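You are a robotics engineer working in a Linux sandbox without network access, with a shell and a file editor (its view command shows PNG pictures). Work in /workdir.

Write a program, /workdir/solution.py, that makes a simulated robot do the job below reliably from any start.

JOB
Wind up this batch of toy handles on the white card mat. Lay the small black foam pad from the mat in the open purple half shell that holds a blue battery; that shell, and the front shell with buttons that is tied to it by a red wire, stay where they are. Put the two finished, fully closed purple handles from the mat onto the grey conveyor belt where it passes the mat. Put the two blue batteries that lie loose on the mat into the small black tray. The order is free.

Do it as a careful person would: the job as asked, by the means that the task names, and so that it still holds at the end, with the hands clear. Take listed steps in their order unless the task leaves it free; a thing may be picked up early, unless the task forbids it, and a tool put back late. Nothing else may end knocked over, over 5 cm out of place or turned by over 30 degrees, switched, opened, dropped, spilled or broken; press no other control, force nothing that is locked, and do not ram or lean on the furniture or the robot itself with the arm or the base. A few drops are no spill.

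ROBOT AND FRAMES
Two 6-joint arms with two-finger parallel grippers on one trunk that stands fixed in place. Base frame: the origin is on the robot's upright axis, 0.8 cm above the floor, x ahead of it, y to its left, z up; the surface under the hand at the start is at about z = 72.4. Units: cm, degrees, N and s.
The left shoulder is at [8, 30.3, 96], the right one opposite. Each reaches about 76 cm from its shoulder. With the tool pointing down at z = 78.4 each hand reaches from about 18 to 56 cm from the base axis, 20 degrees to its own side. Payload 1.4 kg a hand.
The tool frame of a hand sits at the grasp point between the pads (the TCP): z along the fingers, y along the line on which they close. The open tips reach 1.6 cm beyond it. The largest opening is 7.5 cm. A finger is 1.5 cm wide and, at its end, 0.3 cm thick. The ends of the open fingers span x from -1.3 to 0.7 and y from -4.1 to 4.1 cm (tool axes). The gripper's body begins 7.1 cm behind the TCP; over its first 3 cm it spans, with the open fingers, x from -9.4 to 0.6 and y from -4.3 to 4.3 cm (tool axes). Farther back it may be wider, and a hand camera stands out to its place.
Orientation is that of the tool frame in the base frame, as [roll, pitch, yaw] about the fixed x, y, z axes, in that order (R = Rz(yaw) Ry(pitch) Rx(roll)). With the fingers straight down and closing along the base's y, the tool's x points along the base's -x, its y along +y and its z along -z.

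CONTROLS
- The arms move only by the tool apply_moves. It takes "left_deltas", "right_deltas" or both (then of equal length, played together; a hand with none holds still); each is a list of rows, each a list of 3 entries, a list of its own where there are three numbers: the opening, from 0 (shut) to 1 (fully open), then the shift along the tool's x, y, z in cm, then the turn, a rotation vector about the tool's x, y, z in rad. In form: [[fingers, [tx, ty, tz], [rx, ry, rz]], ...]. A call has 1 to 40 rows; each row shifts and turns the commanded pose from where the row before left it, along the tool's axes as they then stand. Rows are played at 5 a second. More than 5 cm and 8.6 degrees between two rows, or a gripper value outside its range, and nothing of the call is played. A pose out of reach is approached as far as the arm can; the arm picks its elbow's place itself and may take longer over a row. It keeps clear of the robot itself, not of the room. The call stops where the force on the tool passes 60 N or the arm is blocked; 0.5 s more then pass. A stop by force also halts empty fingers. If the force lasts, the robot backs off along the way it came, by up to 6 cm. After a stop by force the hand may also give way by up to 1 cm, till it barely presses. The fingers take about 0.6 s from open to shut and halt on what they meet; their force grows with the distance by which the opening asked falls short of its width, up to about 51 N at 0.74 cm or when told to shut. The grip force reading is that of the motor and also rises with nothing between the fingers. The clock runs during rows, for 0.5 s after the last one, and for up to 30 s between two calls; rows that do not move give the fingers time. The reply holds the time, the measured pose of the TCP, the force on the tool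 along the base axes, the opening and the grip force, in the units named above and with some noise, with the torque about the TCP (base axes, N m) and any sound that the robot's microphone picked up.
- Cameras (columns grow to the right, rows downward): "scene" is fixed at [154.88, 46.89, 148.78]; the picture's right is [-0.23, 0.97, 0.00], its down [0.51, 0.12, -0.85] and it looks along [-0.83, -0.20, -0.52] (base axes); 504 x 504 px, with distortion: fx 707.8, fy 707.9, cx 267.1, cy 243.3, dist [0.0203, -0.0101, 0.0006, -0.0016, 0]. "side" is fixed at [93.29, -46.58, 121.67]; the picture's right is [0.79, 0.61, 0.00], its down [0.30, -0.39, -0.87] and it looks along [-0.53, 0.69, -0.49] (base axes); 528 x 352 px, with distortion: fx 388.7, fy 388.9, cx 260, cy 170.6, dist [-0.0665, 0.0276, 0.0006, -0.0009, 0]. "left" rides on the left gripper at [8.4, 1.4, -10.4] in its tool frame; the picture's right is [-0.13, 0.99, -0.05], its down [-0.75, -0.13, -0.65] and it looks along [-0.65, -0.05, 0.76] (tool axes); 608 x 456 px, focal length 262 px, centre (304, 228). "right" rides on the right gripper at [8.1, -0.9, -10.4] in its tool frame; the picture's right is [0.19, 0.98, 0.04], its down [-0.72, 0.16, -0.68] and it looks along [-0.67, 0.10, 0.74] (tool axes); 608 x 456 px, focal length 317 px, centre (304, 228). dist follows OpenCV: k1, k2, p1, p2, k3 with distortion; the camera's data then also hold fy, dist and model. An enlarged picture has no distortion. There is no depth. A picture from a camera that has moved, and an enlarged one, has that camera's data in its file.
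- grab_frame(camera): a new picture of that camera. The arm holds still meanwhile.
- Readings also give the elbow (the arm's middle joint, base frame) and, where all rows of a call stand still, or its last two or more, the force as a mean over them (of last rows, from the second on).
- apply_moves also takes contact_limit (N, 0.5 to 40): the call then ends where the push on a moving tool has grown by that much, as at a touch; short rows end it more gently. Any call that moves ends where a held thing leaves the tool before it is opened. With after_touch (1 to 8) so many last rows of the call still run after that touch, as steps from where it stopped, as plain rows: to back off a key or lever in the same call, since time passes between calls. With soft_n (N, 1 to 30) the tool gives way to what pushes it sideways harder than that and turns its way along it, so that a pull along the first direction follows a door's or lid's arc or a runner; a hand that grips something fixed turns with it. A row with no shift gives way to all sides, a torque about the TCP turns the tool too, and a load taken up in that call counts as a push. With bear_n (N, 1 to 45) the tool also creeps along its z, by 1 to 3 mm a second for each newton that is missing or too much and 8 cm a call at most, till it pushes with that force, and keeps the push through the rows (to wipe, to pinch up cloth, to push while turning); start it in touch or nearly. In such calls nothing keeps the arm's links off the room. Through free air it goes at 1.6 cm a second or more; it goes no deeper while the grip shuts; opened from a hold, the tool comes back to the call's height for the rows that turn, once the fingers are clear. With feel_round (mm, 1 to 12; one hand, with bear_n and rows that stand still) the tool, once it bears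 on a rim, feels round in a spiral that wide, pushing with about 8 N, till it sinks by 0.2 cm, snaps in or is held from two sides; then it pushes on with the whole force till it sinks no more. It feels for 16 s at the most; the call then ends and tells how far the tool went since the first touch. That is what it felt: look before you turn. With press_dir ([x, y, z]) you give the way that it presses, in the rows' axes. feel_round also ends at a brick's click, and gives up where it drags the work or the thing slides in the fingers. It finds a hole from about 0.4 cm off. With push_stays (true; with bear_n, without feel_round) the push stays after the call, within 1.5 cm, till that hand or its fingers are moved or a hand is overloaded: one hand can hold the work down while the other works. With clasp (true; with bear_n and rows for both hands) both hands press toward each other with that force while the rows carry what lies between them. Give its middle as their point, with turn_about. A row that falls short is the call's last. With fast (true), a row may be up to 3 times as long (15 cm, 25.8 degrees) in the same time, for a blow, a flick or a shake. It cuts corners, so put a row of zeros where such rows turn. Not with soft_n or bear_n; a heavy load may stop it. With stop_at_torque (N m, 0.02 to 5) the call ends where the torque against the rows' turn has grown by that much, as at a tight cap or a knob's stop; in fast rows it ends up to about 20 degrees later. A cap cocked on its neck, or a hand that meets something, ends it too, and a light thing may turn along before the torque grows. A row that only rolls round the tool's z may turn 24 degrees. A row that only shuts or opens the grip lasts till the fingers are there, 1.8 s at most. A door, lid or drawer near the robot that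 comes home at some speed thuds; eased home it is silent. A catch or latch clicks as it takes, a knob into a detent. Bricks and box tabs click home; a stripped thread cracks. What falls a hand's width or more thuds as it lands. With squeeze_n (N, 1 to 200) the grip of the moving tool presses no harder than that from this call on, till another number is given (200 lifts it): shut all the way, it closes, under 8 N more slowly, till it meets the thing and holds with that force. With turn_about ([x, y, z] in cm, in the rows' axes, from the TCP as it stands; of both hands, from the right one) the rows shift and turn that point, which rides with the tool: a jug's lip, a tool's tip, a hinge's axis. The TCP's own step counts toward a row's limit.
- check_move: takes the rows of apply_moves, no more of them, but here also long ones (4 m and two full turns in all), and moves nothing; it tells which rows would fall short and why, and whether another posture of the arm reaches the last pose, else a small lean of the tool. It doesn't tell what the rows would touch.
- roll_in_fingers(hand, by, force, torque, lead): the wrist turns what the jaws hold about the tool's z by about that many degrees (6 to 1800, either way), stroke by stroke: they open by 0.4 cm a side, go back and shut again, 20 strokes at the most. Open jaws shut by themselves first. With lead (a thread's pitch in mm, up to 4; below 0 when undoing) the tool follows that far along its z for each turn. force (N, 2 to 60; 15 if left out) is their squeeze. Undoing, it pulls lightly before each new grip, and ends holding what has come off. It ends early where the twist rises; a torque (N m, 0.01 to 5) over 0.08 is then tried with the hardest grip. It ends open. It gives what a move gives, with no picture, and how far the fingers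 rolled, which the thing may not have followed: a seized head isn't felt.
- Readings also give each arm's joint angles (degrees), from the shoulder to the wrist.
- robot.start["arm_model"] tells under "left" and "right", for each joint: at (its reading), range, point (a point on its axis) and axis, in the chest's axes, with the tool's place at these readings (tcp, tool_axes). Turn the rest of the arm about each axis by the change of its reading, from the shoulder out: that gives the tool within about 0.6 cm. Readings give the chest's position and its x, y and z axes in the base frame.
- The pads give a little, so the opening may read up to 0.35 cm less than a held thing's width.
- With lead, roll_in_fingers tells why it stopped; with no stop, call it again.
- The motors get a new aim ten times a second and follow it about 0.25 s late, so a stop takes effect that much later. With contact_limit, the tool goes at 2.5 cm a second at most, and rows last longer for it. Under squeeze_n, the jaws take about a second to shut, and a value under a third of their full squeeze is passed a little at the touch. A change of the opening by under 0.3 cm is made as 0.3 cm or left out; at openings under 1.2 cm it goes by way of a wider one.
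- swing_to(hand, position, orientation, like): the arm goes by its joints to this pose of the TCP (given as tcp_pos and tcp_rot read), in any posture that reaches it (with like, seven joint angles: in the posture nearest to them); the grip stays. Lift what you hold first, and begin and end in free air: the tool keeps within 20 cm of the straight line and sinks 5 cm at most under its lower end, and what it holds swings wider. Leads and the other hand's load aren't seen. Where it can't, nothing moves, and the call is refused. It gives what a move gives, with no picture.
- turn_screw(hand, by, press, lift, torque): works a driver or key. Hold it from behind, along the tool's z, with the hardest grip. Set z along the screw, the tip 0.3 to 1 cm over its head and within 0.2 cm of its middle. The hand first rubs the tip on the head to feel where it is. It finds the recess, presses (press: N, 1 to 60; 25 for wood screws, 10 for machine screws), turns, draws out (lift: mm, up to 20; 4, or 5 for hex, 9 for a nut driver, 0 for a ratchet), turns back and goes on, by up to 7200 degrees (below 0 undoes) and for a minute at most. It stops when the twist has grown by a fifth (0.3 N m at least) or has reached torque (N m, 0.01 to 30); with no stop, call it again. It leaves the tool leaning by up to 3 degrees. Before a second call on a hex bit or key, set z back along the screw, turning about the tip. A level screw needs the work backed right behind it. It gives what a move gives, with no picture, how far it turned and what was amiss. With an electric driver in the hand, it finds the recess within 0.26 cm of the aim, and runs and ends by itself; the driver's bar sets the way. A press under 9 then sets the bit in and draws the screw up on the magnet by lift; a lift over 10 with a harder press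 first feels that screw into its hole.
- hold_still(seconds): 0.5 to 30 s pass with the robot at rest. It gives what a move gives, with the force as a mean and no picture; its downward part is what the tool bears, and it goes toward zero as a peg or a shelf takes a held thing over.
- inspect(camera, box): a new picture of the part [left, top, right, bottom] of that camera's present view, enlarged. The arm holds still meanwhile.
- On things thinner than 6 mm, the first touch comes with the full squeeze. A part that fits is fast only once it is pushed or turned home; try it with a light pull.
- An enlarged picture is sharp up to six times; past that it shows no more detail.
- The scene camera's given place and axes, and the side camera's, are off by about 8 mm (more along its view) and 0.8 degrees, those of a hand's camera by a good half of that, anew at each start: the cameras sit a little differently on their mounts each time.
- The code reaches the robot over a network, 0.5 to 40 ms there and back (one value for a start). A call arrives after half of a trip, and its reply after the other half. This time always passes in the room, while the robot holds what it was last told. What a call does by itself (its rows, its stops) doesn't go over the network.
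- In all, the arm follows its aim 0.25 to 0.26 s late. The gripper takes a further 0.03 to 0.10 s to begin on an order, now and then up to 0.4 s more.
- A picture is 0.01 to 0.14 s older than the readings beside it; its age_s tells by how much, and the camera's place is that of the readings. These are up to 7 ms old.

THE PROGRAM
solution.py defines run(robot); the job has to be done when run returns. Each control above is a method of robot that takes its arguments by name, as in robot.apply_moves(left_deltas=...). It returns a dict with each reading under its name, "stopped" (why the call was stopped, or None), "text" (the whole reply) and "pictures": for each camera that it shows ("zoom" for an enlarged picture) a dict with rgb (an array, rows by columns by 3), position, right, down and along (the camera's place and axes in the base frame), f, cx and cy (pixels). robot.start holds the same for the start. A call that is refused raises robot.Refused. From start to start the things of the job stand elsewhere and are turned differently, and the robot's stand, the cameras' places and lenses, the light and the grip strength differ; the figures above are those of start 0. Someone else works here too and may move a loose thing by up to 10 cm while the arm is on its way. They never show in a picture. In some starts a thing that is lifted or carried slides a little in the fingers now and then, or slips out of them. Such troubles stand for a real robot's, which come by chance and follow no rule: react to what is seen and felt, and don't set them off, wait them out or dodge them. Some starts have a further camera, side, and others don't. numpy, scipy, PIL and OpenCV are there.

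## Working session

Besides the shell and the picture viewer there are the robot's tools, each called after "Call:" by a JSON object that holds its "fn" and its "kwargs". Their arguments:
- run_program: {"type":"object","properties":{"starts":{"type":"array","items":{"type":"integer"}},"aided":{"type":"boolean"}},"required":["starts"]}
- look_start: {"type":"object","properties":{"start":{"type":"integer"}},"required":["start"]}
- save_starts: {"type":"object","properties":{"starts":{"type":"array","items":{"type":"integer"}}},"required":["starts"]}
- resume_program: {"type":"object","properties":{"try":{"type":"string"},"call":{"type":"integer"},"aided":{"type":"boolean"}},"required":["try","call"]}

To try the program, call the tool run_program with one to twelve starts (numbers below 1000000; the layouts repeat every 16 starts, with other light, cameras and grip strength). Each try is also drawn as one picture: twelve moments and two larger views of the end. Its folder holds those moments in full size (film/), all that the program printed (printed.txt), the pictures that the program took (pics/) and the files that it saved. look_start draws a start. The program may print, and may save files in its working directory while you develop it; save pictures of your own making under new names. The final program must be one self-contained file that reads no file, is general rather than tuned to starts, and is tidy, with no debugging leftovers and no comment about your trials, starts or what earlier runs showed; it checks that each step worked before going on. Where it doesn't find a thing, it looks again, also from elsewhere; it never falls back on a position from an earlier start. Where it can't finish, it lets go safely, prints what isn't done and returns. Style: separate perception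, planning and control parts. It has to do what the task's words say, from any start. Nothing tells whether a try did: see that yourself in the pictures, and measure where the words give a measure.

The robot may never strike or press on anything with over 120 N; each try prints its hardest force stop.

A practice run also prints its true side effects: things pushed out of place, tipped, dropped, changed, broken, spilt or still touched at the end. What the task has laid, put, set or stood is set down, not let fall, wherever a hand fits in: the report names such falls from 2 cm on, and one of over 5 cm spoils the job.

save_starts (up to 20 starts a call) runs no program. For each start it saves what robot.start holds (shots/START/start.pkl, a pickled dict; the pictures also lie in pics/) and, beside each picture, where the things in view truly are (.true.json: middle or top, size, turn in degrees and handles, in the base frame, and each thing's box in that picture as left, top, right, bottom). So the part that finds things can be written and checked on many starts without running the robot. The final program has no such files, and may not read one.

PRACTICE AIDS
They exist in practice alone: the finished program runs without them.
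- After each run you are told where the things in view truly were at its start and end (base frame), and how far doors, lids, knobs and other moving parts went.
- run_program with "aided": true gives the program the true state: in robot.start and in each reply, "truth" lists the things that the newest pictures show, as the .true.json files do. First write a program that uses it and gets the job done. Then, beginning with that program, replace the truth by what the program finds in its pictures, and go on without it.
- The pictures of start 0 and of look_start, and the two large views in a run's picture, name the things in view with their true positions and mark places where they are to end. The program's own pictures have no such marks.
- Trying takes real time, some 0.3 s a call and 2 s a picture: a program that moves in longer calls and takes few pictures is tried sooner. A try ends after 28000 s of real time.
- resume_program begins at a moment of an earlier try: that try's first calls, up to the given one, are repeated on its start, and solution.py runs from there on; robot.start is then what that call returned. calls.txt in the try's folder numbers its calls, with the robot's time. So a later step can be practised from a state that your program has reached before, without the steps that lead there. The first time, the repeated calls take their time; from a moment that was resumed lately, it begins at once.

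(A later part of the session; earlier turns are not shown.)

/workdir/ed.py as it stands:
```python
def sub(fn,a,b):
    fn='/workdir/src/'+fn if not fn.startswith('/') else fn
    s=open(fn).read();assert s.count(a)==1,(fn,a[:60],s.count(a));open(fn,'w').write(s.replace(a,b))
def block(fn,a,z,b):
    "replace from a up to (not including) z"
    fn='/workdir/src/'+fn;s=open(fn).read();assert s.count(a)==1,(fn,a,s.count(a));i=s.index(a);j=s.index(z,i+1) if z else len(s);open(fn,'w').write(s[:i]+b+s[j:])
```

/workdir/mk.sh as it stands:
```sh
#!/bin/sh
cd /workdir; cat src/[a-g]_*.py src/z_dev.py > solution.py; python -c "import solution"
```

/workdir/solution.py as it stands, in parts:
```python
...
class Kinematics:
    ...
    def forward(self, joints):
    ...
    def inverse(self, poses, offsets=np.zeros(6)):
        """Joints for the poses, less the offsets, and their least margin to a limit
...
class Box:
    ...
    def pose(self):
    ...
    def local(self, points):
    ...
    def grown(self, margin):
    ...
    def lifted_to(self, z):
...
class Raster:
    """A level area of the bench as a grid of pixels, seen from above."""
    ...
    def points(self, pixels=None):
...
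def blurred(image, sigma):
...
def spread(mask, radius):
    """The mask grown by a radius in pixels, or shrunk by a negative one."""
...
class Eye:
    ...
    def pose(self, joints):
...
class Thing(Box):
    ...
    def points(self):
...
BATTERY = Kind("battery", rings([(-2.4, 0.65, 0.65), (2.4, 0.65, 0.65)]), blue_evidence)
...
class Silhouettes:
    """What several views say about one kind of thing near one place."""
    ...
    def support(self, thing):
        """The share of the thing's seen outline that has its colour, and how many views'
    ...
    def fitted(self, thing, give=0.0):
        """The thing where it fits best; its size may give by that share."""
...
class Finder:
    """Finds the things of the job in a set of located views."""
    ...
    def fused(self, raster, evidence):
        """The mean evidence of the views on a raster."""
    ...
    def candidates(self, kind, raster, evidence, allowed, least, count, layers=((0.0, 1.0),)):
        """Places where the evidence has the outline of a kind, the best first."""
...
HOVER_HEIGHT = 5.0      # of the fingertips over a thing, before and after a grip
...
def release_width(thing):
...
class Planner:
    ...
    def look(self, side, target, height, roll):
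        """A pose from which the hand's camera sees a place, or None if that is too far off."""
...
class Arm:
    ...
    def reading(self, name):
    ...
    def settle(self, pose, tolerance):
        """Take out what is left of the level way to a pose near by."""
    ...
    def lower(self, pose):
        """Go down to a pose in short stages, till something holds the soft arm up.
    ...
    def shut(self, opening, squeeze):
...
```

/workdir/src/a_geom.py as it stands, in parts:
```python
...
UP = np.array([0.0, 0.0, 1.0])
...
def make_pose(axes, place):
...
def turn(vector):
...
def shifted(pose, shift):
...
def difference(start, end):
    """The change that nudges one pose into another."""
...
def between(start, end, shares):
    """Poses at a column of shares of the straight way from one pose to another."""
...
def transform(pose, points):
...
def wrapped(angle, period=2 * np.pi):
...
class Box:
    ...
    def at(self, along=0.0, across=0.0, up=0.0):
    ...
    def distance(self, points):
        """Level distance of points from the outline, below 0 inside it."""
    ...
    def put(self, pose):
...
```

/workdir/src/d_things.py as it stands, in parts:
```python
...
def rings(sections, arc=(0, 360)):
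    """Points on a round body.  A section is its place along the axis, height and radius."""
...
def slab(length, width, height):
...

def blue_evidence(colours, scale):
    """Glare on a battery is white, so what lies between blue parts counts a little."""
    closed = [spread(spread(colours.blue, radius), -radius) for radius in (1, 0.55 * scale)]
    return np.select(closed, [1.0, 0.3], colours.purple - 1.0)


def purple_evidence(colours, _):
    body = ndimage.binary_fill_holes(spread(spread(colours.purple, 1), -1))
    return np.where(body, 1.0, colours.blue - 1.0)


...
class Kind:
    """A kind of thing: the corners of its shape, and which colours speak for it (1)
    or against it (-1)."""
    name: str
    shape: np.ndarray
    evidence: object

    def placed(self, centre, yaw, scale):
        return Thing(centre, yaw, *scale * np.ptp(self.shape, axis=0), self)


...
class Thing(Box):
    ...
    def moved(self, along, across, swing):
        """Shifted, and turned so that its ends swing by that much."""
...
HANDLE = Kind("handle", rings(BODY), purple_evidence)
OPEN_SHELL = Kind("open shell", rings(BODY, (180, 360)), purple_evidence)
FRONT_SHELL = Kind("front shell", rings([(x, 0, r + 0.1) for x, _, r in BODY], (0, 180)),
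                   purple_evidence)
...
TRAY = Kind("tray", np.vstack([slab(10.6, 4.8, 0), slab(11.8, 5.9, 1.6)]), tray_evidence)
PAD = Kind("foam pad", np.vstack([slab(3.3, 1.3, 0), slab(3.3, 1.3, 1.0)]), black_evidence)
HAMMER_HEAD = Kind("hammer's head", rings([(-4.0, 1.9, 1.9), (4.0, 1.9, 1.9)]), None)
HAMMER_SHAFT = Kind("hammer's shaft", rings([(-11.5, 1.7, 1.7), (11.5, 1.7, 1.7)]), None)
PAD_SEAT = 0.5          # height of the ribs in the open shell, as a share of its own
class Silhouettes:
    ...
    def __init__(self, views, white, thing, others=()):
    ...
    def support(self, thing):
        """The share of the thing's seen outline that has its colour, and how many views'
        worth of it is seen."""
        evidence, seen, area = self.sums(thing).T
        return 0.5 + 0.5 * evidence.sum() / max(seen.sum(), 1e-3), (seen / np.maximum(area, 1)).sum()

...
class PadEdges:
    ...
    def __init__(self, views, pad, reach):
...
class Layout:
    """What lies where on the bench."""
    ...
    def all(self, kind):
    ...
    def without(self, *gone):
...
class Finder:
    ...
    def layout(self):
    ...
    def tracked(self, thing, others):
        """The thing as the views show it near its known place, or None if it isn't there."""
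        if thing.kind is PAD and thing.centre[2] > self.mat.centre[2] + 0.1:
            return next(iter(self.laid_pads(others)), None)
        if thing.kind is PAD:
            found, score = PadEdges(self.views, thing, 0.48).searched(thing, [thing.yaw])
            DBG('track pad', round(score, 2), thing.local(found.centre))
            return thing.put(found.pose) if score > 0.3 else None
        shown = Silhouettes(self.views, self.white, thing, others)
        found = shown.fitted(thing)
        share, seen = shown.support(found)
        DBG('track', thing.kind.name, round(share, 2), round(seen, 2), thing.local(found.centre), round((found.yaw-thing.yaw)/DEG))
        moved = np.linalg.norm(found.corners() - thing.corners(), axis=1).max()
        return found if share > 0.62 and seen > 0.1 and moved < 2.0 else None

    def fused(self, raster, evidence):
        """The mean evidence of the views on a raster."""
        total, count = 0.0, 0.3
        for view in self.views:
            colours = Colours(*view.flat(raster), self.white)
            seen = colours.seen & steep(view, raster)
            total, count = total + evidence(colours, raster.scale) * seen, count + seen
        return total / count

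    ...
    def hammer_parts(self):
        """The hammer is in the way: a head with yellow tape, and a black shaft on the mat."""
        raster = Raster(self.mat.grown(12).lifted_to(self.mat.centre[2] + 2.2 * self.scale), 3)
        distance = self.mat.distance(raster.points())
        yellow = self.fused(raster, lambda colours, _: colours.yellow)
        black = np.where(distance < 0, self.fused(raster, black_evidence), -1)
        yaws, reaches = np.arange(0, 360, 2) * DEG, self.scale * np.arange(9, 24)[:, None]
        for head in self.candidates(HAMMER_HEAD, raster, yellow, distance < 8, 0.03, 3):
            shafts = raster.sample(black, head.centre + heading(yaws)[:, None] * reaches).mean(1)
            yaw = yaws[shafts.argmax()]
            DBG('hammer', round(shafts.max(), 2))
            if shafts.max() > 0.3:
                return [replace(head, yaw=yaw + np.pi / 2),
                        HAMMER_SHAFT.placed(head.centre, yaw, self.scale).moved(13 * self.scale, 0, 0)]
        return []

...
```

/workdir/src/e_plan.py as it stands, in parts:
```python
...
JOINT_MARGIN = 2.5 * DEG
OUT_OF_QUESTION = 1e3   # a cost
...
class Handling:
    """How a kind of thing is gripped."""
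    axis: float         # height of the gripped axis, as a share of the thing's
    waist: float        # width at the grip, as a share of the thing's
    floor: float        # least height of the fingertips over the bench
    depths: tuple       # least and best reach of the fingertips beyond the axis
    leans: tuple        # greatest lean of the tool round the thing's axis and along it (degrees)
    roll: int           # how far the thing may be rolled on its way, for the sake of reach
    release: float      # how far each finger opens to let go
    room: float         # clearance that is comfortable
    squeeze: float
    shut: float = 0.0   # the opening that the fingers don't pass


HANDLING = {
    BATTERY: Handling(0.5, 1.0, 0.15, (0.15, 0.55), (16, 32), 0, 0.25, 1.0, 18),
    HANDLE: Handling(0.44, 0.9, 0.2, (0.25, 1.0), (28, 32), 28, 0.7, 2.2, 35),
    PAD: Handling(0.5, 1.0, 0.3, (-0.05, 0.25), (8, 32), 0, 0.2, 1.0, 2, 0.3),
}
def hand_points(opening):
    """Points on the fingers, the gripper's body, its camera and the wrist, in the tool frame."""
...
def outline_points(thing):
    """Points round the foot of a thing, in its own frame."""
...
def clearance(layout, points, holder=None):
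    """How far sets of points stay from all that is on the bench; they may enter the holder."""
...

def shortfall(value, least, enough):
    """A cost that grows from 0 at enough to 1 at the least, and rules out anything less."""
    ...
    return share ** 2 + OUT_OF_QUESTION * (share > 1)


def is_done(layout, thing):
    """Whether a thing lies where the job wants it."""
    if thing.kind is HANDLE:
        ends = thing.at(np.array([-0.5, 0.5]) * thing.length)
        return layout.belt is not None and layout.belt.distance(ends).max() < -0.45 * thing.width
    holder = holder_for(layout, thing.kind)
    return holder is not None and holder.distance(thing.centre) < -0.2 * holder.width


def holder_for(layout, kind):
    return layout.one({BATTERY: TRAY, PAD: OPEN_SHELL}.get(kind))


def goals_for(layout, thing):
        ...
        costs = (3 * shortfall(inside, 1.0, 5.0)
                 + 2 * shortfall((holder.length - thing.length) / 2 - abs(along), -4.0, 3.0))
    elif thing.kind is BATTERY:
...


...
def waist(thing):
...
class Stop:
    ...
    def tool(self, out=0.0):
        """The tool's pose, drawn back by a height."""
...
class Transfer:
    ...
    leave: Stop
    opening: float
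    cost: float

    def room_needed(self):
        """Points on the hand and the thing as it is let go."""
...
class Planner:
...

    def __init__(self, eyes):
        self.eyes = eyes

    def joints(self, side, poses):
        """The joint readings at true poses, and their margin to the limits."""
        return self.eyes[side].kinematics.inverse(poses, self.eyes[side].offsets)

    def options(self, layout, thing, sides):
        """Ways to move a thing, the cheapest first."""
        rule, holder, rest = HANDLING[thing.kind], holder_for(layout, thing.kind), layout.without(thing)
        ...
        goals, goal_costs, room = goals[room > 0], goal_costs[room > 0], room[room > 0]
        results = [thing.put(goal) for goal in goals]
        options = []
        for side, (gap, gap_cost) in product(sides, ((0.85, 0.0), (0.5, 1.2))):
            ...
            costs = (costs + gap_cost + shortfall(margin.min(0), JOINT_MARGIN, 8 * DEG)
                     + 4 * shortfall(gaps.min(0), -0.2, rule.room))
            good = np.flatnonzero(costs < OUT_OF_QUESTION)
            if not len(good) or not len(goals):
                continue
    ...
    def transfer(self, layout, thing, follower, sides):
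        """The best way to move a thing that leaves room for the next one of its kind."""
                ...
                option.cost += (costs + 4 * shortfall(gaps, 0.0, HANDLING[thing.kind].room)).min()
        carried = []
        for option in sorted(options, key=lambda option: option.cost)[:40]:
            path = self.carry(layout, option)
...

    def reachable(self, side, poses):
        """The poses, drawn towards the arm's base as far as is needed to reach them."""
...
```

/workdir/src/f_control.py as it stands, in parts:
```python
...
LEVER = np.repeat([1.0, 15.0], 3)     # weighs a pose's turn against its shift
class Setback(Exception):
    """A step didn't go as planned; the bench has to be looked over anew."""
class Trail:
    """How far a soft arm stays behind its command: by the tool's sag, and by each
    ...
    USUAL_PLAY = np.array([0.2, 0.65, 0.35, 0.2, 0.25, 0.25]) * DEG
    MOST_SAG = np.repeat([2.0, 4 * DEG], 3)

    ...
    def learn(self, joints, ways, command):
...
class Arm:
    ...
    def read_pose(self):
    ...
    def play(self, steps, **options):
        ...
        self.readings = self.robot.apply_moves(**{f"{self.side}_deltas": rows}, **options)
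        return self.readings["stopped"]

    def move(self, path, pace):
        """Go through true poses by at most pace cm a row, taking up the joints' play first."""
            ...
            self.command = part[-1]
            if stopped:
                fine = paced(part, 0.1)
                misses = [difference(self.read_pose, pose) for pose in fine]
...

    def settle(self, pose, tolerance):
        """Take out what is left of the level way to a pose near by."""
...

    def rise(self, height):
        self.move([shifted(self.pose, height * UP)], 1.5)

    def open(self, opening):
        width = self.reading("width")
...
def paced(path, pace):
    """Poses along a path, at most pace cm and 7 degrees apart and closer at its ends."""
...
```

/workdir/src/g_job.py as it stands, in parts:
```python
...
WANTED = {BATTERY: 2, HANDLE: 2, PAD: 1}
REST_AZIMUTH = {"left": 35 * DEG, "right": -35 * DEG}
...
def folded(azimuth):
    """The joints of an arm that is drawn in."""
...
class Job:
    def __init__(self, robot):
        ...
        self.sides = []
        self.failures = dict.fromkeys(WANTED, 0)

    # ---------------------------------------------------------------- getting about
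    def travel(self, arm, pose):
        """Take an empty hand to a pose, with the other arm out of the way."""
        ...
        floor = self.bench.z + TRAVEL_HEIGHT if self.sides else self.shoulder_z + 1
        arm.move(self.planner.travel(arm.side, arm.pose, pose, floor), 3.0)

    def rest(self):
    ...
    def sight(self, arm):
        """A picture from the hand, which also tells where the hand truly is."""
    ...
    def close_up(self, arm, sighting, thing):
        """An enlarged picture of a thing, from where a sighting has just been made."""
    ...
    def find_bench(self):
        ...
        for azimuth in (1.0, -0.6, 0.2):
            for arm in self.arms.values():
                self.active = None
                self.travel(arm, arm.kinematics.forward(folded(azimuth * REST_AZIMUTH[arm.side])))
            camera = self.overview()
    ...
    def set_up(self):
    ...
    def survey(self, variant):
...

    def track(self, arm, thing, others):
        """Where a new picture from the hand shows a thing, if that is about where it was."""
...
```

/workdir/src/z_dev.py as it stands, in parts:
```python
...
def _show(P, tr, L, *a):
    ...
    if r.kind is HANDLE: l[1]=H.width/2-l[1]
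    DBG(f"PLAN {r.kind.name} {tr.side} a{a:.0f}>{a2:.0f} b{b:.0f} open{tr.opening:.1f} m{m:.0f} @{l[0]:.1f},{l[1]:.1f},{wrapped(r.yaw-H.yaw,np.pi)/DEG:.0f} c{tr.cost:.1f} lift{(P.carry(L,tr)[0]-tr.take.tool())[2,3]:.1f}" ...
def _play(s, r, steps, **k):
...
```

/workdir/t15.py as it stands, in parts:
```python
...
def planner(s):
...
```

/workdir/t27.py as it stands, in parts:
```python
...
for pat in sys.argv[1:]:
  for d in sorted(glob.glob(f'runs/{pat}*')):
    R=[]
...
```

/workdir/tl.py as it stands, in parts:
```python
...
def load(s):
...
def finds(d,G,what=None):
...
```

```bash
cd /workdir && export OMP_NUM_THREADS=1 OPENBLAS_NUM_THREADS=1 && cat > t30.py <<'E'
import sys,time;from tl import *
import solution as G
G.DBG=lambda *a: None
def old(c,s): return np.where(G.spread(G.spread(c.blue,1),-1),1.0,c.purple-1.0)
def bright(c,s):
    cl=[G.spread(G.spread(c.blue,r),-r) for r in (1,.55*s)]
    own=G.blurred(c.grey*c.blue,.5*s)/(G.blurred(c.blue,.5*s)+1e-3)
    return np.select([c.blue,cl[1]&(c.grey>own)],[1,.5],c.purple-1.0)
new=G.blue_evidence
for pat in sys.argv[1:]:
  for d in sorted(glob.glob(f'runs/{pat}*')):
    R=[]
    for r in finds(d,G,'layout'): R=R[:1]+[r]
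    for r in R:
      o=[]
      for ev in(old,new,bright):
        G.BATTERY.evidence=ev
        F=G.Finder(r,r.views);ra=G.Raster(F.mat.grown(22).lifted_to(F.mat.centre[2]+.8),4);al=F.mat.local(ra.points())[...,0]<F.mat.length/2
        S=[]
        for b in F.candidates(G.BATTERY,ra,F.fused(ra,ev),al,-.1,6):
            sh=G.Silhouettes(r.views,r.white,b);b=sh.fitted(b,.08);x=F.mat.local(b.centre)
            S.append(f"{sh.support(b)[0]*100:.0f}"+('p' if x[0]>2 else 'B' if x[1]<-17 else ''))
        o.append(' '.join(S))
      print(d[5:].replace('start',''),r.n,' | '.join(o),flush=True)
E
(python t30.py 012 013 014_start1 > /tmp/a.txt &  python t30.py '014_start[23]' > /tmp/b.txt; wait); cat /tmp/a.txt /tmp/b.txt
```

```text
012_0 29 91 94 92 50 50 49 | 91 94 92 50 50 49 | 91 93 92 50 50 49
012_0 201 90 90 83 90 52p 83 | 90 89 83 61p 89 83 | 90 90 84 90 83 50p
012_11 31 87 92 79 50 50 49 | 87 92 83 50 50 49 | 87 92 83 50 50 49
012_11 223 86 80 90 50p 50p 49B | 86 81 90 50p 50p 49B | 86 81 90 50p 50p 49B
013_13 32 86 93 89 23 51 38 | 86 92 89 23 51 38 | 86 92 89 23 51 38
013_13 206 93 86 92 514 566 11 | 93 94 87 514 566 11 | 93 94 87 514 566 11
013_2 31 80 84 82 81 41 50 | 82 85 83 41 50 50 | 82 85 82 82 41 50
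013_2 198 92 80 72 868 2187 50 | 92 81 73 868 2187 50 | 92 82 74 868 2187 50
013_27 32 91 82 86 2355p 802p 733p | 91 83 86 2355p 802p 733p | 91 83 85 2355p 802p 733p
013_27 230 90 84 79 90 2981p 15311p | 90 85 80 91 2981p 15311p | 89 85 80 90 2981p 15311p
013_4 29 92 92 95 92 38 29 | 93 94 95 73p 92 38 | 92 94 95 92 38 29
013_4 232 93 94 97 97 52p 85 | 93 94 98 98 73p 85 | 93 94 97 97 85 50
014_17 31 92 89 91 50B 50B 50B | 92 92 92 50B 50B 50B | 92 92 92 50B 50B 50B
014_17 156 91 91 78 50B 50B 50B | 91 92 82 50B 50B 50B | 91 91 83 50B 50B 50B
014_21 29 91 91 88 88 49 50 | 91 92 92 91 49 50 | 91 92 92 91 49 50
014_21 155 98 97 86 86 49p 49B | 98 99 89 90 49p 49B | 98 97 90 90 49p 49B
014_22 32 94 93 89 94 50p 3555p | 94 93 90 64p 94 3555p | 94 93 90 94 50p 3555p
014_22 331 92 95 94 52p 95 93 | 93 94 95 66p 95 94 | 93 95 94 95 93 51p
014_23 31 91 87 88 50p 494 1404 | 91 88 88 67p 494 1404 | 90 88 87 494 1404 31p
014_23 507 92 86B 85 86B 49p 31p | 91 86B 86 67p 86B 31p | 92 86B 86 86B 31p 37p
014_24 35 85 87 84 4628p 1568p 2373p | 87 88 84 4628p 1568p 2373p | 88 89 84 4628p 1568p 2373p
014_24 410 94 91 84 1649p 1881p 1144p | 95 92 87 1649p 1881p 1144p | 95 91 88 1649p 1881p 1144p
014_25 31 89 91 93 53 1431p 799p | 89 91 93 52 1431p 799p | 89 91 93 53 1431p 799p
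014_25 187 93 95 90 52 90 242p | 93 95 90 52 90 242p | 93 95 90 52 90 242p
014_30 31 89 91 90 89 24p 50 | 89 92 90 89 24p 50 | 89 91 90 89 24p 50
014_30 334 89 92 89 24p 50B 50B | 89 92 90 61p 24p 50B | 89 90 92 24p 50B 50B
014_35 35 91 86 84 19976p 14p 1705p | 91 88 85 19976p 14p 1705p | 91 88 85 19976p 14p 1705p
014_35 508 87 84 78 1965p 3031p 822p | 88 86 81 1965p 3031p 822p | 88 87 82 1965p 3031p 822p
```

```bash
cd /workdir && export OMP_NUM_THREADS=1 OPENBLAS_NUM_THREADS=1 && python - <<'E'
from ed import *
block('d_things.py','def blue_evidence','def purple_evidence','''def blue_evidence(colours, scale):
    """Blue, and the glare on it: what lies between blue parts and is lighter than they are."""
    blue, radius = colours.blue, 0.55 * scale
    lighter = colours.grey * blurred(blue, radius) > blurred(colours.grey * blue, radius)
    glare = spread(spread(blue, radius), -radius) & lighter
    return np.select([blue, glare], [1.0, 0.5], colours.purple - 1.0)


''')
sub('d_things.py','max(seen.sum(), 1e-3)','max(seen.sum(), 1.0)')
sub('d_things.py','distance < 8, 0.03, 3)','distance < 8, 0.03, 5)')
sub('d_things.py','shafts.max() > 0.3:','shafts.max() > 0.45:')
E
./mk.sh; python tk.py batt 6 012 013 014 | cut -c1-100;python tk.py open 6 012 013 014| cut -c1-100; python tk.py tray 9 012 013 014_start[13] 014_start2[1245]| cut -c1-100; grep -h "track pad" runs/01[234]*/dbg.txt | cut -c10-36 | tr '\n' ';'
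```

```text
[0.53 0.69 0.75 0.79 0.81 0.82 0.85 0.85 0.87 0.87 0.88 0.88 0.89 0.89 0.89 0.89 0.89 0.89 0.9  0.9 
 0.94 0.94 0.94 0.94 0.94 0.94 0.94 0.94 0.94 0.94 0.95 0.95 0.95 0.95 0.95 0.95 0.95 0.96 0.96 0.96
 1.   1.   1.   1.   1.   1.   1.  ]
[0.69 0.73 0.77 0.8  0.81 0.81 0.82 0.82 0.85 0.85 0.89 0.95 0.98]
[0.88 0.89 0.89 0.9  0.9  0.9  0.93 0.93 0.94 0.95 0.95 0.95 0.95 0.95 0.96 0.96 0.97 0.97 0.97 0.98
 0.82 [-0.07 -0.    0.  ]; 0.62 [ 0.06 -0.05  0.  ]; 0.49 [-0.46  0.32  0.  ]; 0.89 [ 0.58 -0.43  0.  ]; 0.7 [ 0.22 -0.09  0.  ]; 0.53 [0.1  0.06 0.  ]; 0.71 [ 0.13 -0.09  0.  ]; 0.63 [0.05 0.14 0.  ]; 0.45 [-0.44  0.2   0.  ]; 0.41 [ 0.29 -0.27  0.  ]; 0.63 [-0.17  0.2   0.  ]; 0.71 [-0.04 -0.1   0.  ]; 0.78 [-0.1  -0.07  0.  ]; 0.89 [0.12 0.12 0.  ]; 0.86 [-0.08 -0.04  0.  ]; 0.7 [0.02 0.   0.  ]; 0.75 [ 0.15 -0.03  0.  ]; 0.57 [-0.15  0.15  0.  ]; 0.72 [0.05 0.01 0.  ]; 0.75 [-0.15  0.06  0.  ]; 0.88 [-0.05 -0.02  0.  ]; 0.7 [0.09 0.08 0.  ]; 0.9 [-0.11 -0.1   0.  ]; 0.85 [-0.06  0.06  0.  ]; 0.88 [-0.03 -0.08  0.  ]; 0.84 [-0.04  0.13  0.  ]; 0.0 [-0.17  0.66  0.  ]; 0.0 [-0.19  0.65  0.  ]; 0.0 [-0.19  0.65  0.  ]; 0.0 [-0.19  0.65  0.  ]; 0.0 [-0.14  0.66  0.  ]; 0.0 [-0.15  0.66  0.  ]; 0.0 [-0.17  0.66  0.  ];
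```

```bash
cd /workdir && export OMP_NUM_THREADS=1 OPENBLAS_NUM_THREADS=1 && cat t15.py && cat > t31.py <<'E'
import sys,collections;from tl import *
import solution as G
G.DBG=lambda *a: None
R=collections.defaultdict(list);N=collections.Counter()
for pat in sys.argv[1:]:
  for d in sorted(glob.glob(f'runs/{pat}*')):
    for r in finds(d,G,'track'):
        if r.thing.kind not in (G.HANDLE,G.BATTERY): continue
        T=r.things+[r.thing]
        for o in r.things:
            if o.kind is G.PAD or not o.kind.evidence: continue
            sh,seen=G.Silhouettes(r.views,r.white,o,[t for t in T if t is not o]).support(o);N[o.kind.name]+=1
            if seen>.4: R[o.kind.name].append(sh)
for k,v in R.items(): print(k,len(v),N[k],np.sort(v)[:12])
E
python t31.py 012 013 014_start1 '014_start2[1245]' 014_start30
```

```text
from tl import *
import sys,time,types
for f in ('a_geom','b_view','c_calib','d_things','e_plan','layouts'): exec(open(f'src/{f}.py').read())
def truelayout(s):
    c,y,k=truemat(s);L=LAY[s%16];mat=Box(c,y,49.3*k,32.2*k)
    if mat.pose[:2,1]@c[:2]>0: mat.yaw+=np.pi
    b=Box(np.array(L['belt'][0]),mat.yaw-2*DEG,mat.length,0.7*mat.width);b.centre=b.at(b.local(c)[0],L['belt'][2][1]/2+1.2-b.width/2)
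    K={'pad':PAD,'shell':OPEN_SHELL,'handle':HANDLE,'batt':BATTERY,'tray':TRAY}
    T=[K[n].placed(np.array([*p[:2],c[2]]),yaw*DEG,k) for n,p,yaw in L['items']]
    T.append(FRONT_SHELL.placed(T[1].at(-1*k,-4.2*k),T[1].yaw-4*DEG,k))
    return Layout(mat,b,T)
def planner(s):
    st,_=load(s)
    return Planner({h:Eye(Kinematics(st['arm_model'][h],np.array(st['chest position'])),np.eye(4)) for h in('left','right')})
def show(P,L,tr):
    g=tr.take.grip;a,a2=[np.arctan2(x.way_out[1],1)/DEG for x in(tr.take,tr.leave)];b=np.arcsin(g[2,0]/np.cos(a*DEG))/DEG;r=tr.leave.thing;H=holder_for(L,r.kind) or L.belt
    m=P.joints(tr.side,np.array([tr.take.tool(),tr.leave.tool()]))[1].min()/DEG;l=H.local(r.centre)
    if r.kind is HANDLE: l[1]=H.width/2-l[1]
    lift=P.carry(L,tr)[0,2,3]-tr.take.tool()[2,3]
    return f"{r.kind.name[0]}{tr.side[0]} a{a:.0f}"+(f">{a2:.0f}" if abs(a-a2)>1 else '')+f" b{b:.0f}"+(' TIGHT' if tr.opening-waist(r)<1.5 else '')+f" m{m:.0f} @{l[0]:.0f},{l[1]:.1f},{wrapped(r.yaw-H.yaw,np.pi)/DEG:.0f} l{lift:.1f}"
if __name__=='__main__':
  for s in map(int,sys.argv[1:]):
    L=truelayout(s);P=planner(s);o=[];t=time.time()
    for kind in(BATTERY,HANDLE,PAD):
        Q=sorted(L.all(kind),key=lambda t:L.mat.local(t.centre)[1])
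        for i,th in enumerate(Q):
            tr=P.transfer(L,th,Q[1] if len(Q)>1 and i==0 else None,['left','right'])
            if tr is None: o.append('NONE');continue
            o.append(show(P,L,tr));L=L.without(th);L.things.append(tr.leave.thing)
    print(s,f't{time.time()-t:.0f}',' | '.join(o),flush=True)
handle 60 229 [0.55 0.65 0.67 0.68 0.71 0.72 0.73 0.75 0.76 0.76 0.76 0.77]
battery 63 218 [0.26 0.36 0.47 0.52 0.53 0.55 0.59 0.61 0.63 0.65 0.65 0.67]
tray 44 149 [0.73 0.82 0.83 0.83 0.83 0.84 0.87 0.88 0.88 0.88 0.88 0.88]
front shell 72 125 [0.57 0.57 0.58 0.58 0.59 0.6  0.6  0.6  0.6  0.6  0.6  0.61]
open shell 30 149 [0.65 0.67 0.68 0.69 0.69 0.7  0.7  0.71 0.71 0.72 0.72 0.73]
```

```bash
cd /workdir && export OMP_NUM_THREADS=1 OPENBLAS_NUM_THREADS=1 && python - <<'E'
from ed import *
# perception
sub('d_things.py','share > 0.62 and seen > 0.1','share > 0.45 and seen > 0.1')
sub('d_things.py','''    def fused(self''','''    def gone(self, thing, others):
        """Whether the views show the place of a thing, and too little of the thing there."""
        share, seen = Silhouettes(self.views, self.white, thing, others).support(thing)
        return seen > 0.4 and share < 0.4

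    def fused(self''')
# planner
sub('e_plan.py','''def shortfall(value''','''def hurdles(layout, thing, goals):
    """The height of what lies on a thing's straight way to each of its goals."""
    outline = outline_points(thing)
    swept = np.linspace(transform(thing.pose, outline), transform(goals, outline), 12)
    return np.max([np.zeros(len(goals))] + [other.height * (other.distance(swept) < 1.0).any((0, 2))
                                            for other in layout.things], axis=0)


def shortfall(value''')
block('e_plan.py','def is_done','def holder_for','''def is_done(layout, thing):
    """Whether a thing lies where the job wants it."""
    goal = layout.belt if thing.kind is HANDLE else holder_for(layout, thing.kind)
    if goal is None:
        return False
    ends = thing.at(np.array([-0.5, 0.5]) * thing.length)
    along, across = [goal.length / 2, goal.width / 2] - np.abs(goal.local(ends)).max(0)
    return along > (-4.0 if thing.kind is HANDLE else 0.0) and across > 0.3 * thing.width


''')
sub('e_plan.py','abs(along), -4.0, 3.0))','abs(along), -2.0, 3.0))')
sub('e_plan.py','''        results = [thing.put(goal) for goal in goals]
''','''        goal_costs = goal_costs + 0.12 * hurdles(rest, thing, goals) ** 2
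        results = [thing.put(goal) for goal in goals]
''')
sub('e_plan.py','''    def __init__(self, eyes):
        self.eyes = eyes
''','''    def __init__(self, eyes):
        self.eyes = eyes
        self.failed_grips = []

    def repeats(self, poses):
        """How often a grip like each of these has failed."""
        return sum((np.linalg.norm((poses - failed)[:, :3], axis=1) < [0.25, 0.25, 0.25, 2.0]).all(1)
                   for failed in self.failed_grips)
''')
sub('e_plan.py','''                     + 4 * shortfall(gaps.min(0), -0.2, rule.room))
''','''                     + 4 * shortfall(gaps.min(0), -0.2, rule.room)
                     + 2 * self.repeats(thing.pose @ grips[0]))
''')
block('e_plan.py','''        carried = []
''','    def reachable','''        best = None
        for option in sorted(options, key=lambda option: option.cost)[:40]:
            if best is not None and option.cost > best.cost:
                break
            option.path, cost = self.carry(layout, option)
            option.cost += cost
            if option.path is not None and (best is None or option.cost < best.cost):
                best = option
        return best

    def carry(self, layout, transfer):
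        """A low path that takes the gripped thing, level, from over its place to over its goal,
        rather round other things than over them, and its cost."""
        side, take, leave, thing = transfer.side, transfer.take, transfer.leave, transfer.take.thing
        change = np.diff(self.joints(side, np.array([take.tool(), leave.tool()]))[0], axis=0)[0]
        swing = change[0] - change[5]
        swing += wrapped(leave.thing.yaw - thing.yaw - swing)
        share, way = np.linspace(0, 1, 31)[:, None], (leave.thing.centre - thing.centre) * [1, 1, 0]
        places = make_pose(turn((thing.yaw + share * swing) * UP), thing.centre + share * way)
        level = places @ between(take.grip, leave.grip, share)
        aside = np.sin(np.pi * share) * np.cross(UP, way)
        points = np.vstack([hand_points(waist(thing)),
                            transform(np.linalg.inv(take.grip), outline_points(thing))])

        def is_clear(path):
            return clearance(layout.without(thing), transform(path[1:], points)).min() > 1.0

        for cost, rise, bow in sorted((0.6 * rise + 2 * abs(bow), rise, bow)
                                      for rise in np.arange(0, 6, 0.5) for bow in np.arange(-4, 5) / 12):
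            path = shifted(level, (HANDLING[thing.kind].lift + rise) * UP + bow * aside)
            if is_clear(path):
                path = self.reachable(side, path)
                if self.joints(side, path)[1].min() > 0.5 * JOINT_MARGIN and is_clear(path):
                    return path, cost
        return None, OUT_OF_QUESTION

''')
sub('e_plan.py','''    opening: float
    cost: float
''','''    opening: float
    cost: float
    path: np.ndarray = None
''')
sub('e_plan.py','''    squeeze: float
''','''    lift: float         # least height at which it is carried
    squeeze: float
''')
sub('e_plan.py','0.25, 1.0, 18)','0.25, 1.0, 2.5, 18)')
sub('e_plan.py','0.7, 2.2, 35)','0.7, 2.2, 2.5, 35)')
sub('e_plan.py','0.2, 1.0, 2, 0.3)','0.2, 1.0, 4.0, 2, 0.3)')
# control
sub('f_control.py','MOST_SAG = np.repeat([2.0,','MOST_SAG = np.repeat([3.0,')
sub('f_control.py','''        return self.readings["stopped"]
''','''        return "out of reach" if "out of reach" in self.readings["text"] else self.readings["stopped"]
''')
block('f_control.py','''            if stopped:
''','    def settle','''            if stopped or np.linalg.norm((self.command - self.read_pose)[:3, 3]) > 5.0:
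                self.catch_up(part)
                raise Setback(f"the {self.side} arm didn't get on ({stopped or 'held back'})")
        self.trail.learn(self.joints, ways[-1], self.command)

    def catch_up(self, commands):
        """Go on from where the arm has got to along a broken-off run of commands."""
        fine = paced(commands, 0.1)
        misses = [difference(self.read_pose, pose) for pose in fine]
        nearest = fine[np.linalg.norm(misses * LEVER, axis=1).argmin()]
        self.command = make_pose(nearest[:3, :3], self.read_pose[:3, 3])
        self.trail = Trail(self.kinematics)

    def go(self, path, pace, tolerance=0.9):
        """Move through free air, and see that the hand has got there."""
        for _ in range(4):
            self.move(path, pace)
            path = path[-1:]
            if np.linalg.norm((path[0] - self.pose)[:3, 3]) < tolerance:
                return
        raise Setback(f"the {self.side} hand didn't get to its aim")

''')
block('f_control.py','    def rise(','    def open(','')
sub('z_dev.py','P.carry(L,tr)[0]','tr.path[0]')
sub('/workdir/t15.py','lift=P.carry(L,tr)[0,2,3]-tr.take.tool()[2,3]','lift=tr.path[0,2,3]-tr.take.tool()[2,3];p=tr.path[:,:2,3];bow=np.linalg.norm(p[15]-(p[0]+p[-1])/2)')
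sub('/workdir/t15.py','l{lift:.1f}"','l{lift:.1f}"+(f"~{bow:.0f}" if bow>1 else "")')
sub('/workdir/t15.py','    return Layout(mat,b,T)','    T+=[HAMMER_HEAD.placed(mat.at(17.2*k,-17*k),mat.yaw,k),HAMMER_SHAFT.placed(mat.at(18.5*k,-4*k),mat.yaw+np.pi/2,k)]\n    return Layout(mat,b,T)')
E
(python t15.py 0 1 2 3 4 5 6 7 > /tmp/a.txt &  python t15.py 8 9 10 11 12 13 14 15 > /tmp/b.txt; wait); cat /tmp/a.txt /tmp/b.txt
```

```text
0 t12 bl a0 b-8 m33 @-2,-0.5,-12 l3.0~2 | bl a0 b-8 m30 @2,0.5,-12 l3.0~2 | hl a-12>-19 b-16 m7 @10,11.6,40 l2.5 | hl a8 b-8 m8 @-2,6.8,0 l3.0 | fl a-0 b0 m27 @-4,0.0,0 l4.0
1 t14 bl a-0 b-8 m13 @-2,0.5,12 l3.0 | br a-0 b-8 m30 @2,-0.5,12 l3.0 | hl a-12>-19 b0 m10 @12,11.8,15 l2.5 | hl a-12 b0 m7 @-0,6.8,0 l3.0 | fl a-0 b0 m16 @-4,0.0,0 l4.0
2 t12 br a-0 b-8 m21 @-2,-0.5,-12 l3.0 | br a0 b-8 m29 @2,0.5,-12 l3.0 | hl a24>38 b-8 m6 @9,9.2,-15 l2.5 | hr a20>34 b-8 m8 @-15,6.9,0 l3.5 | fl a0 b0 m16 @-5,-0.0,-0 l4.0
3 t12 bl a-0 b0 m17 @-3,-0.0,36 l3.0 | br a-0 b-8 m27 @2,-0.0,24 l3.0 | hl a12 b8 m9 @-14,6.7,-0 l2.5 | hl a12 b0 m11 @6,8.7,-15 l3.0 | fl a-0 b0 m19 @-4,-0.0,0 l4.0
4 t10 bl a-0 b-16 m15 @-2,-0.5,-12 l3.0 | bl a0 b-8 m15 @2,0.5,-12 l3.0 | hl a24>38 b0 m9 @9,7.0,0 l2.5~3 | hl a20>34 b0 m7 @-16,7.0,0 l3.5 | fl a0 b0 m17 @-5,-0.0,-0 l4.0
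5 t12 br a-0 b-8 m23 @-2,-0.0,24 l3.0 | br a0 b0 m34 @2,0.0,24 l3.0 | hl a16>23 b-16 m6 @-14,6.7,0 l2.5 | hl a16 b0 m8 @6,6.7,0 l3.0 | fl a-0 b0 m16 @-4,-0.0,0 l4.0
6 t12 br a-8 b-16 m13 @-2,0.5,12 l3.0 | br a0 b-8 m24 @2,-0.5,12 l3.0 | hr a20>41 b0 m9 @-15,5.3,0 l2.5 | hl a20>34 b0 m10 @9,9.2,-15 l3.5 | fl a0 b0 m23 @-5,-0.0,0 l4.0
7 t13 bl a4 b-24 m12 @-2,0.5,12 l3.0~9 | bl a-0 b-16 m18 @2,-0.5,12 l3.0 | hl a24>31 b0 m9 @11,7.0,0 l2.5 | hl a20>34 b-16 m8 @-11,7.0,0 l3.5~3 | fl a-0 b0 m26 @-5,0.0,0 l4.0
8 t13 bl a4 b-8 m14 @-2,-0.5,-12 l3.0 | bl a-0 b-16 m13 @2,0.5,-12 l3.5 | hl a-16>-30 b-16 m8 @-15,7.0,-0 l2.5 | hl a-16>-23 b0 m11 @7,7.0,-0 l3.5 | fl a-0 b0 m22 @-5,0.0,0 l4.0
9 t12 br a-8 b0 m12 @-3,0.0,36 l3.0 | br a-0 b-16 m17 @2,0.0,24 l3.0 | hl a-20>-34 b-16 m8 @-16,7.0,0 l2.5 | hl a20>27 b0 m7 @7,7.0,0 l3.5 | fl a-0 b0 m26 @-5,-0.0,0 l4.0
10 t13 br a0 b-8 m25 @2,-0.5,12 l3.0 | bl a0 b-8 m18 @-2,0.5,12 l3.0 | hl a-8 b8 m9 @-12,6.7,0 l2.5 | hl a-8 b0 m10 @8,8.8,15 l3.0 | fl a-0 b0 m19 @-4,0.0,0 l4.0
11 t9 br a-8 b8 m3 @-3,0.0,36 l3.0 | br a0 b-16 m17 @2,-0.5,12 l3.0 | hr a-24>-45 b-16 m5 @-18,7.8,15 l2.5 | hl a-24>-52 b-16 m7 @5,4.4,0 l4.0 | fl a4 b-24 m12 @-5,0.0,-0 l4.0
12 t14 bl a-0 b-24 m19 @-3,-0.0,-36 l3.0 | br a-0 b-16 m17 @2,0.0,-24 l3.0 | hl a-16>-30 b16 m7 @11,9.3,-15 l2.5 | hl a20>27 b16 m8 @-13,5.4,0 l3.5 | fl a-0 b0 m26 @-5,0.0,0 l4.0
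13 t11 br a0 b-32 m10 @3,0.0,-36 l3.0 | br a-0 b-16 m15 @-2,-0.5,-12 l3.0 | hl a-24>-45 b0 m8 @-13,5.3,-0 l2.5 | hl a-20>-41 b0 m10 @9,9.2,-15 l4.0 | fl a-0 b0 m10 @-5,-0.0,0 l4.0
14 t12 bl a-4 b-24 m12 @-3,-0.0,-36 l3.0 | br a0 b-24 m14 @2,0.0,-24 l3.0 | hl a-20>-41 b0 m8 @-16,5.4,0 l2.5 | hl a-16>-37 b0 m7 @7,7.0,0 l4.0~4 | fl a-0 b0 m21 @-5,0.0,0 l4.0
15 t14 bl a4 b0 m14 @-3,0.0,36 l3.0 | br a0 b-8 m17 @2,-0.0,24 l3.0 | hl a-16>-23 b8 m8 @-16,7.0,0 l2.5 | hl a20 b0 m7 @7,7.0,0 l3.5 | fl a-0 b0 m28 @-5,0.0,0 l4.0
```

```bash
cd /workdir && export OMP_NUM_THREADS=1 OPENBLAS_NUM_THREADS=1 && python - <<'E'
from ed import *
sub('d_things.py','''rings([(-4.0, 1.9, 1.9), (4.0, 1.9, 1.9)]), None)''','''np.vstack([slab(10.5, 4.6, 0), slab(10.5, 4.6, 3.7)]))''')
sub('d_things.py','''rings([(-11.5, 1.7, 1.7), (11.5, 1.7, 1.7)]), None)''','''np.vstack([slab(24, 4.2, 0), slab(24, 4.2, 3.4)]))''')
sub('d_things.py','    evidence: object\n','    evidence: object = None\n')
sub('g_job.py','''        self.failures = dict.fromkeys(WANTED, 0)
''','''        self.failures = []
''')
sub('g_job.py','''        arm.move(self.planner.travel(arm.side, arm.pose, pose, floor), 3.0)
''','''        arm.go(self.planner.travel(arm.side, arm.pose, pose, floor), 3.0, 1.5)
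''')
sub('g_job.py','''        for arm in self.arms.values():
            arm.rise(max(self.shoulder_z + 3 - arm.pose[2, 3], 0))
''','')
block('g_job.py','    def track(self',None,'''    def track(self, arm, thing, others, neighbours=()):
        """Where a new picture from the hand shows a thing, if that is about where it was,
        and if none of the neighbours has been moved."""
        sighting = self.sight(arm)
        views = [self.close_up(arm, sighting, thing) if thing.kind is PAD else sighting.view]
        found = Finder(self.bench, views).tracked(thing, others)
        if found is None:
            raise Setback(f"the {thing.kind.name} isn't where it was expected")
        for neighbour in neighbours:
            around = [found] + [other for other in others if other is not neighbour]
            if Finder(self.bench, [sighting.view]).gone(neighbour, around):
                raise Setback(f"the {neighbour.kind.name} has been moved")
        return found

    # ---------------------------------------------------------------- moving things

    @staticmethod
    def holds(arm, thing):
        if thing.kind is PAD:
            return arm.reading("width") > arm.opening + 0.22 or arm.reading("gripper_force") > 1.5
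        return 0.5 < arm.reading("width") / waist(thing) < 1.35

    def take(self, arm, transfer):
        stop, others = transfer.take, self.layout.things
        rule, above = HANDLING[stop.thing.kind], 0.6 * stop.thing.height + 1.2
        large = [other for other in others if other.kind in (HANDLE, OPEN_SHELL, FRONT_SHELL, TRAY)]
        arm.opening = transfer.opening
        self.travel(arm, stop.tool(HOVER_HEIGHT))
        stop.thing = self.track(arm, stop.thing, others, [] if self.failed(stop.thing) else large)
        arm.go([stop.tool(above)], 0.8)
        stop.thing = self.track(arm, stop.thing, others)
        arm.settle(stop.tool(above), 0.2)
        if arm.lower(stop.tool()) > 0.45 * stop.thing.height:
            arm.move([stop.tool(HOVER_HEIGHT)], 1.0)
            raise Setback(f"the fingers met something on the way to the {stop.thing.kind.name}")
        arm.shut(rule.shut, rule.squeeze)
        if not self.holds(arm, stop.thing):
            arm.open(transfer.opening)
            arm.move([stop.tool(HOVER_HEIGHT)], 1.0)
            raise Setback(f"the fingers missed the {stop.thing.kind.name}")

    def bring(self, arm, transfer):
        """Carry the thing along its path, and aim it by a fresh look at its goal."""
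        stop = transfer.leave
        arm.go(transfer.path[:1], 0.8, 0.6)
        arm.go(transfer.path[1:], 1.6)
        holder = holder_for(self.layout, stop.thing.kind)
        if holder is None:
            self.sight(arm)
        else:
            held = stop.thing.put(arm.pose @ np.linalg.inv(stop.grip))
            found = self.track(arm, holder, self.layout.without(holder).things + [held])
            stop.thing = stop.thing.put(found.pose @ np.linalg.inv(holder.pose) @ stop.thing.pose)
            self.layout.things[self.layout.things.index(holder)] = found
        above = shifted(stop.tool(), 2.0 * UP)
        arm.go([above], 0.8)
        self.sight(arm)
        arm.settle(above, 0.4 if holder is None else 0.15)
        if not self.holds(arm, stop.thing):
            raise Setback(f"the {stop.thing.kind.name} slipped out")

    def bring_back(self, arm, transfer):
        nearest = np.linalg.norm((transfer.path - arm.pose)[:, :3, 3], axis=1).argmin()
        try:
            arm.go(transfer.path[nearest::-1], 1.6)
        finally:
            stop = transfer.take
            below = shifted(stop.thing.pose, (arm.pose - stop.tool())[:3, 3] * [1, 1, 0])
            self.set_down(arm, replace(stop, thing=stop.thing.put(below)))

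    @staticmethod
    def set_down(arm, stop):
        try:
            arm.lower(stop.tool())
        finally:
            arm.open(release_width(stop.thing))
            arm.move([stop.tool(HOVER_HEIGHT)], 0.4)

    def transfer(self, transfer):
        """Move one thing to its goal and see that it lies there."""
        arm, thing = self.arms[transfer.side], transfer.take.thing
        self.layout = self.layout.without(thing)
        self.take(arm, transfer)
        try:
            self.bring(arm, transfer)
        except Exception:
            if self.holds(arm, thing):
                self.bring_back(arm, transfer)
            raise
        self.set_down(arm, transfer.leave)
        result = self.track(arm, transfer.leave.thing, self.layout.things)
        self.layout.things.append(result)
        if not is_done(self.layout, result):
            raise Setback(f"the {thing.kind.name} didn't stay at its goal")

    # ---------------------------------------------------------------- the whole job

    def missing(self, kind):
        """How many things of a kind are not yet seen at their goal."""
        things = self.layout.all(kind) if self.layout else []
        return max(WANTED[kind] - sum(is_done(self.layout, thing) for thing in things), 0)

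    def failed(self, thing):
        """How often it has gone wrong to move a thing from where it lies."""
        return sum(other.kind is thing.kind and np.linalg.norm(other.centre - thing.centre) < 1.5
                   for other in self.failures)

    def waiting(self, kind):
        """The things of a kind that can be moved now, those nearest to the belt first."""
        layout = self.layout
        if (layout.belt if kind is HANDLE else holder_for(layout, kind)) is None:
            return []
        loose = sorted((thing for thing in layout.all(kind) if not is_done(layout, thing)),
                       key=lambda thing: max(layout.mat.distance(thing.centre), 0))
        return sorted((thing for thing in loose[:self.missing(kind)] if self.failed(thing) < 5),
                      key=lambda thing: layout.mat.local(thing.centre)[1])

    def move_all(self, things):
        """Move the things in turn, till one of them calls for a new look."""
        for k, thing in enumerate(things):
            follower = next((other for other in things[k + 1:] if other.kind is thing.kind), None)
            transfer = self.planner.transfer(self.layout, thing, follower, self.sides)
            if transfer is None:
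                print(f"No way found to move the {thing.kind.name}.")
                self.failures += [thing, thing]
                continue
            try:
                self.transfer(transfer)
            except Setback as setback:
                print(f"Looking again: {setback}.")
                self.failures.append(thing)
                self.planner.failed_grips.append(transfer.take.tool())
                return

    def work(self):
        self.set_up()
        fruitless = 0
        for variant in range(1, 16):
            things = [thing for kind in WANTED for thing in self.waiting(kind)]
            fruitless += not things
            if fruitless > 2 or not any(map(self.missing, WANTED)):
                return
            self.move_all(sorted(things, key=lambda thing: self.failed(thing) // 2))
            self.survey(variant)


def run(robot):
    job = Job(robot)
    for step in (job.work, job.rest):
        try:
            step()
        except (Setback, robot.Refused) as trouble:
            print(f"Giving up: {trouble}.")
    for kind in WANTED:
        if job.missing(kind):
            print(f"Not done: {job.missing(kind)} x {kind.name} not seen at its goal.")
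''')
E
./mk.sh; sed -n '/def find_bench/,/def survey/p' src/g_job.py | head -12; python - <<'E'
# is the first travel's first leg reachable and rising, at all starts?
from tl import *
import solution as G, types
for s in range(16):
    st,_=load(s);J=G.Job(types.SimpleNamespace(start=st));o=[]
    for a in J.arms.values():
        p=J.planner.travel(a.side,a.pose,a.kinematics.forward(G.folded(G.REST_AZIMUTH[a.side])),J.shoulder_z+1)
        P=G.paced([a.pose,*p],3.);m=a.kinematics.inverse(P)[1]/G.DEG
        o.append(f"{a.pose[:3,3].round()} d{(p[0]-a.pose)[:3,3].round()} m{m[0]:.0f},{m.min():.1f}")
    print(s,*o)
E
```

```text
    def find_bench(self):
        """Find the mat with the scene camera, and its height with a first look from a hand."""
        for azimuth in (1.0, -0.6, 0.2):
            for arm in self.arms.values():
                self.active = None
                self.travel(arm, arm.kinematics.forward(folded(azimuth * REST_AZIMUTH[arm.side])))
            camera = self.overview()
            found = find_mat(camera, self.shoulder_z - 17)
            if found is not None:
                break
        else:
            raise Setback("the mat wasn't found")
0 [33. 35. 92.] d[ 0. -0.  7.] m26,8.0 [27.  0. 92.] d[0. 0. 7.] m20,4.3
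1 [32. 23. 94.] d[0. 0. 5.] m22,8.0 [27. -6. 97.] d[0. 0. 1.] m12,8.0
2 [ 26.   6. 101.] d[0. 0. 0.] m5,4.8 [ 24. -12. 103.] d[-2. -2.  0.] m0,0.3
3 [32. 23. 98.] d[-0.  0.  0.] m11,8.0 [33. -4. 91.] d[0. 0. 8.] m20,2.8
4 [40. 30. 89.] d[ 0. -0. 10.] m28,6.2 [ 40. -30.  89.] d[ 0.  0. 10.] m28,5.8
5 [35. 17. 93.] d[ 0. -0.  5.] m20,7.6 [26. -8. 99.] d[0. 0. 0.] m9,8.0
6 [ 26.   8. 101.] d[-0.  0.  0.] m5,5.3 [ 30. -14. 101.] d[0. 0. 0.] m5,5.2
7 [50. 30. 88.] d[-7.  0. 11.] m11,2.5 [ 40. -30.  88.] d[-0.  0. 10.] m28,6.3
8 [ 30.  26. 102.] d[0. 0. 0.] m4,3.8 [ 40. -30.  88.] d[ 0.  0. 10.] m28,6.1
9 [ 28.  18. 102.] d[ 0. -0.  0.] m2,2.4 [ 40. -30.  89.] d[-0.  0. 10.] m27,5.8
10 [33. 28. 95.] d[ 0. -0.  3.] m18,8.0 [27. -2. 92.] d[0. 0. 6.] m20,6.6
11 [39. 30. 89.] d[ 0.  0. 10.] m26,5.1 [ 40. -30.  89.] d[ 0.  0. 10.] m28,6.3
12 [ 30.  26. 102.] d[ 0. -0.  0.] m3,3.5 [ 27.  -5. 102.] d[-1. -2.  0.] m1,0.5
13 [ 31.  24. 101.] d[ 0. -0.  0.] m7,6.6 [ 26.  -7. 101.] d[ 0.  0. -0.] m5,4.6
14 [ 30.  25. 103.] d[-2.  0.  0.] m1,0.6 [ 40. -30.  89.] d[ 0.  0. 10.] m29,6.5
15 [ 31.  24. 102.] d[0. 0. 0.] m2,2.1 [ 40. -30.  88.] d[-0.  0. 10.] m28,6.1
```

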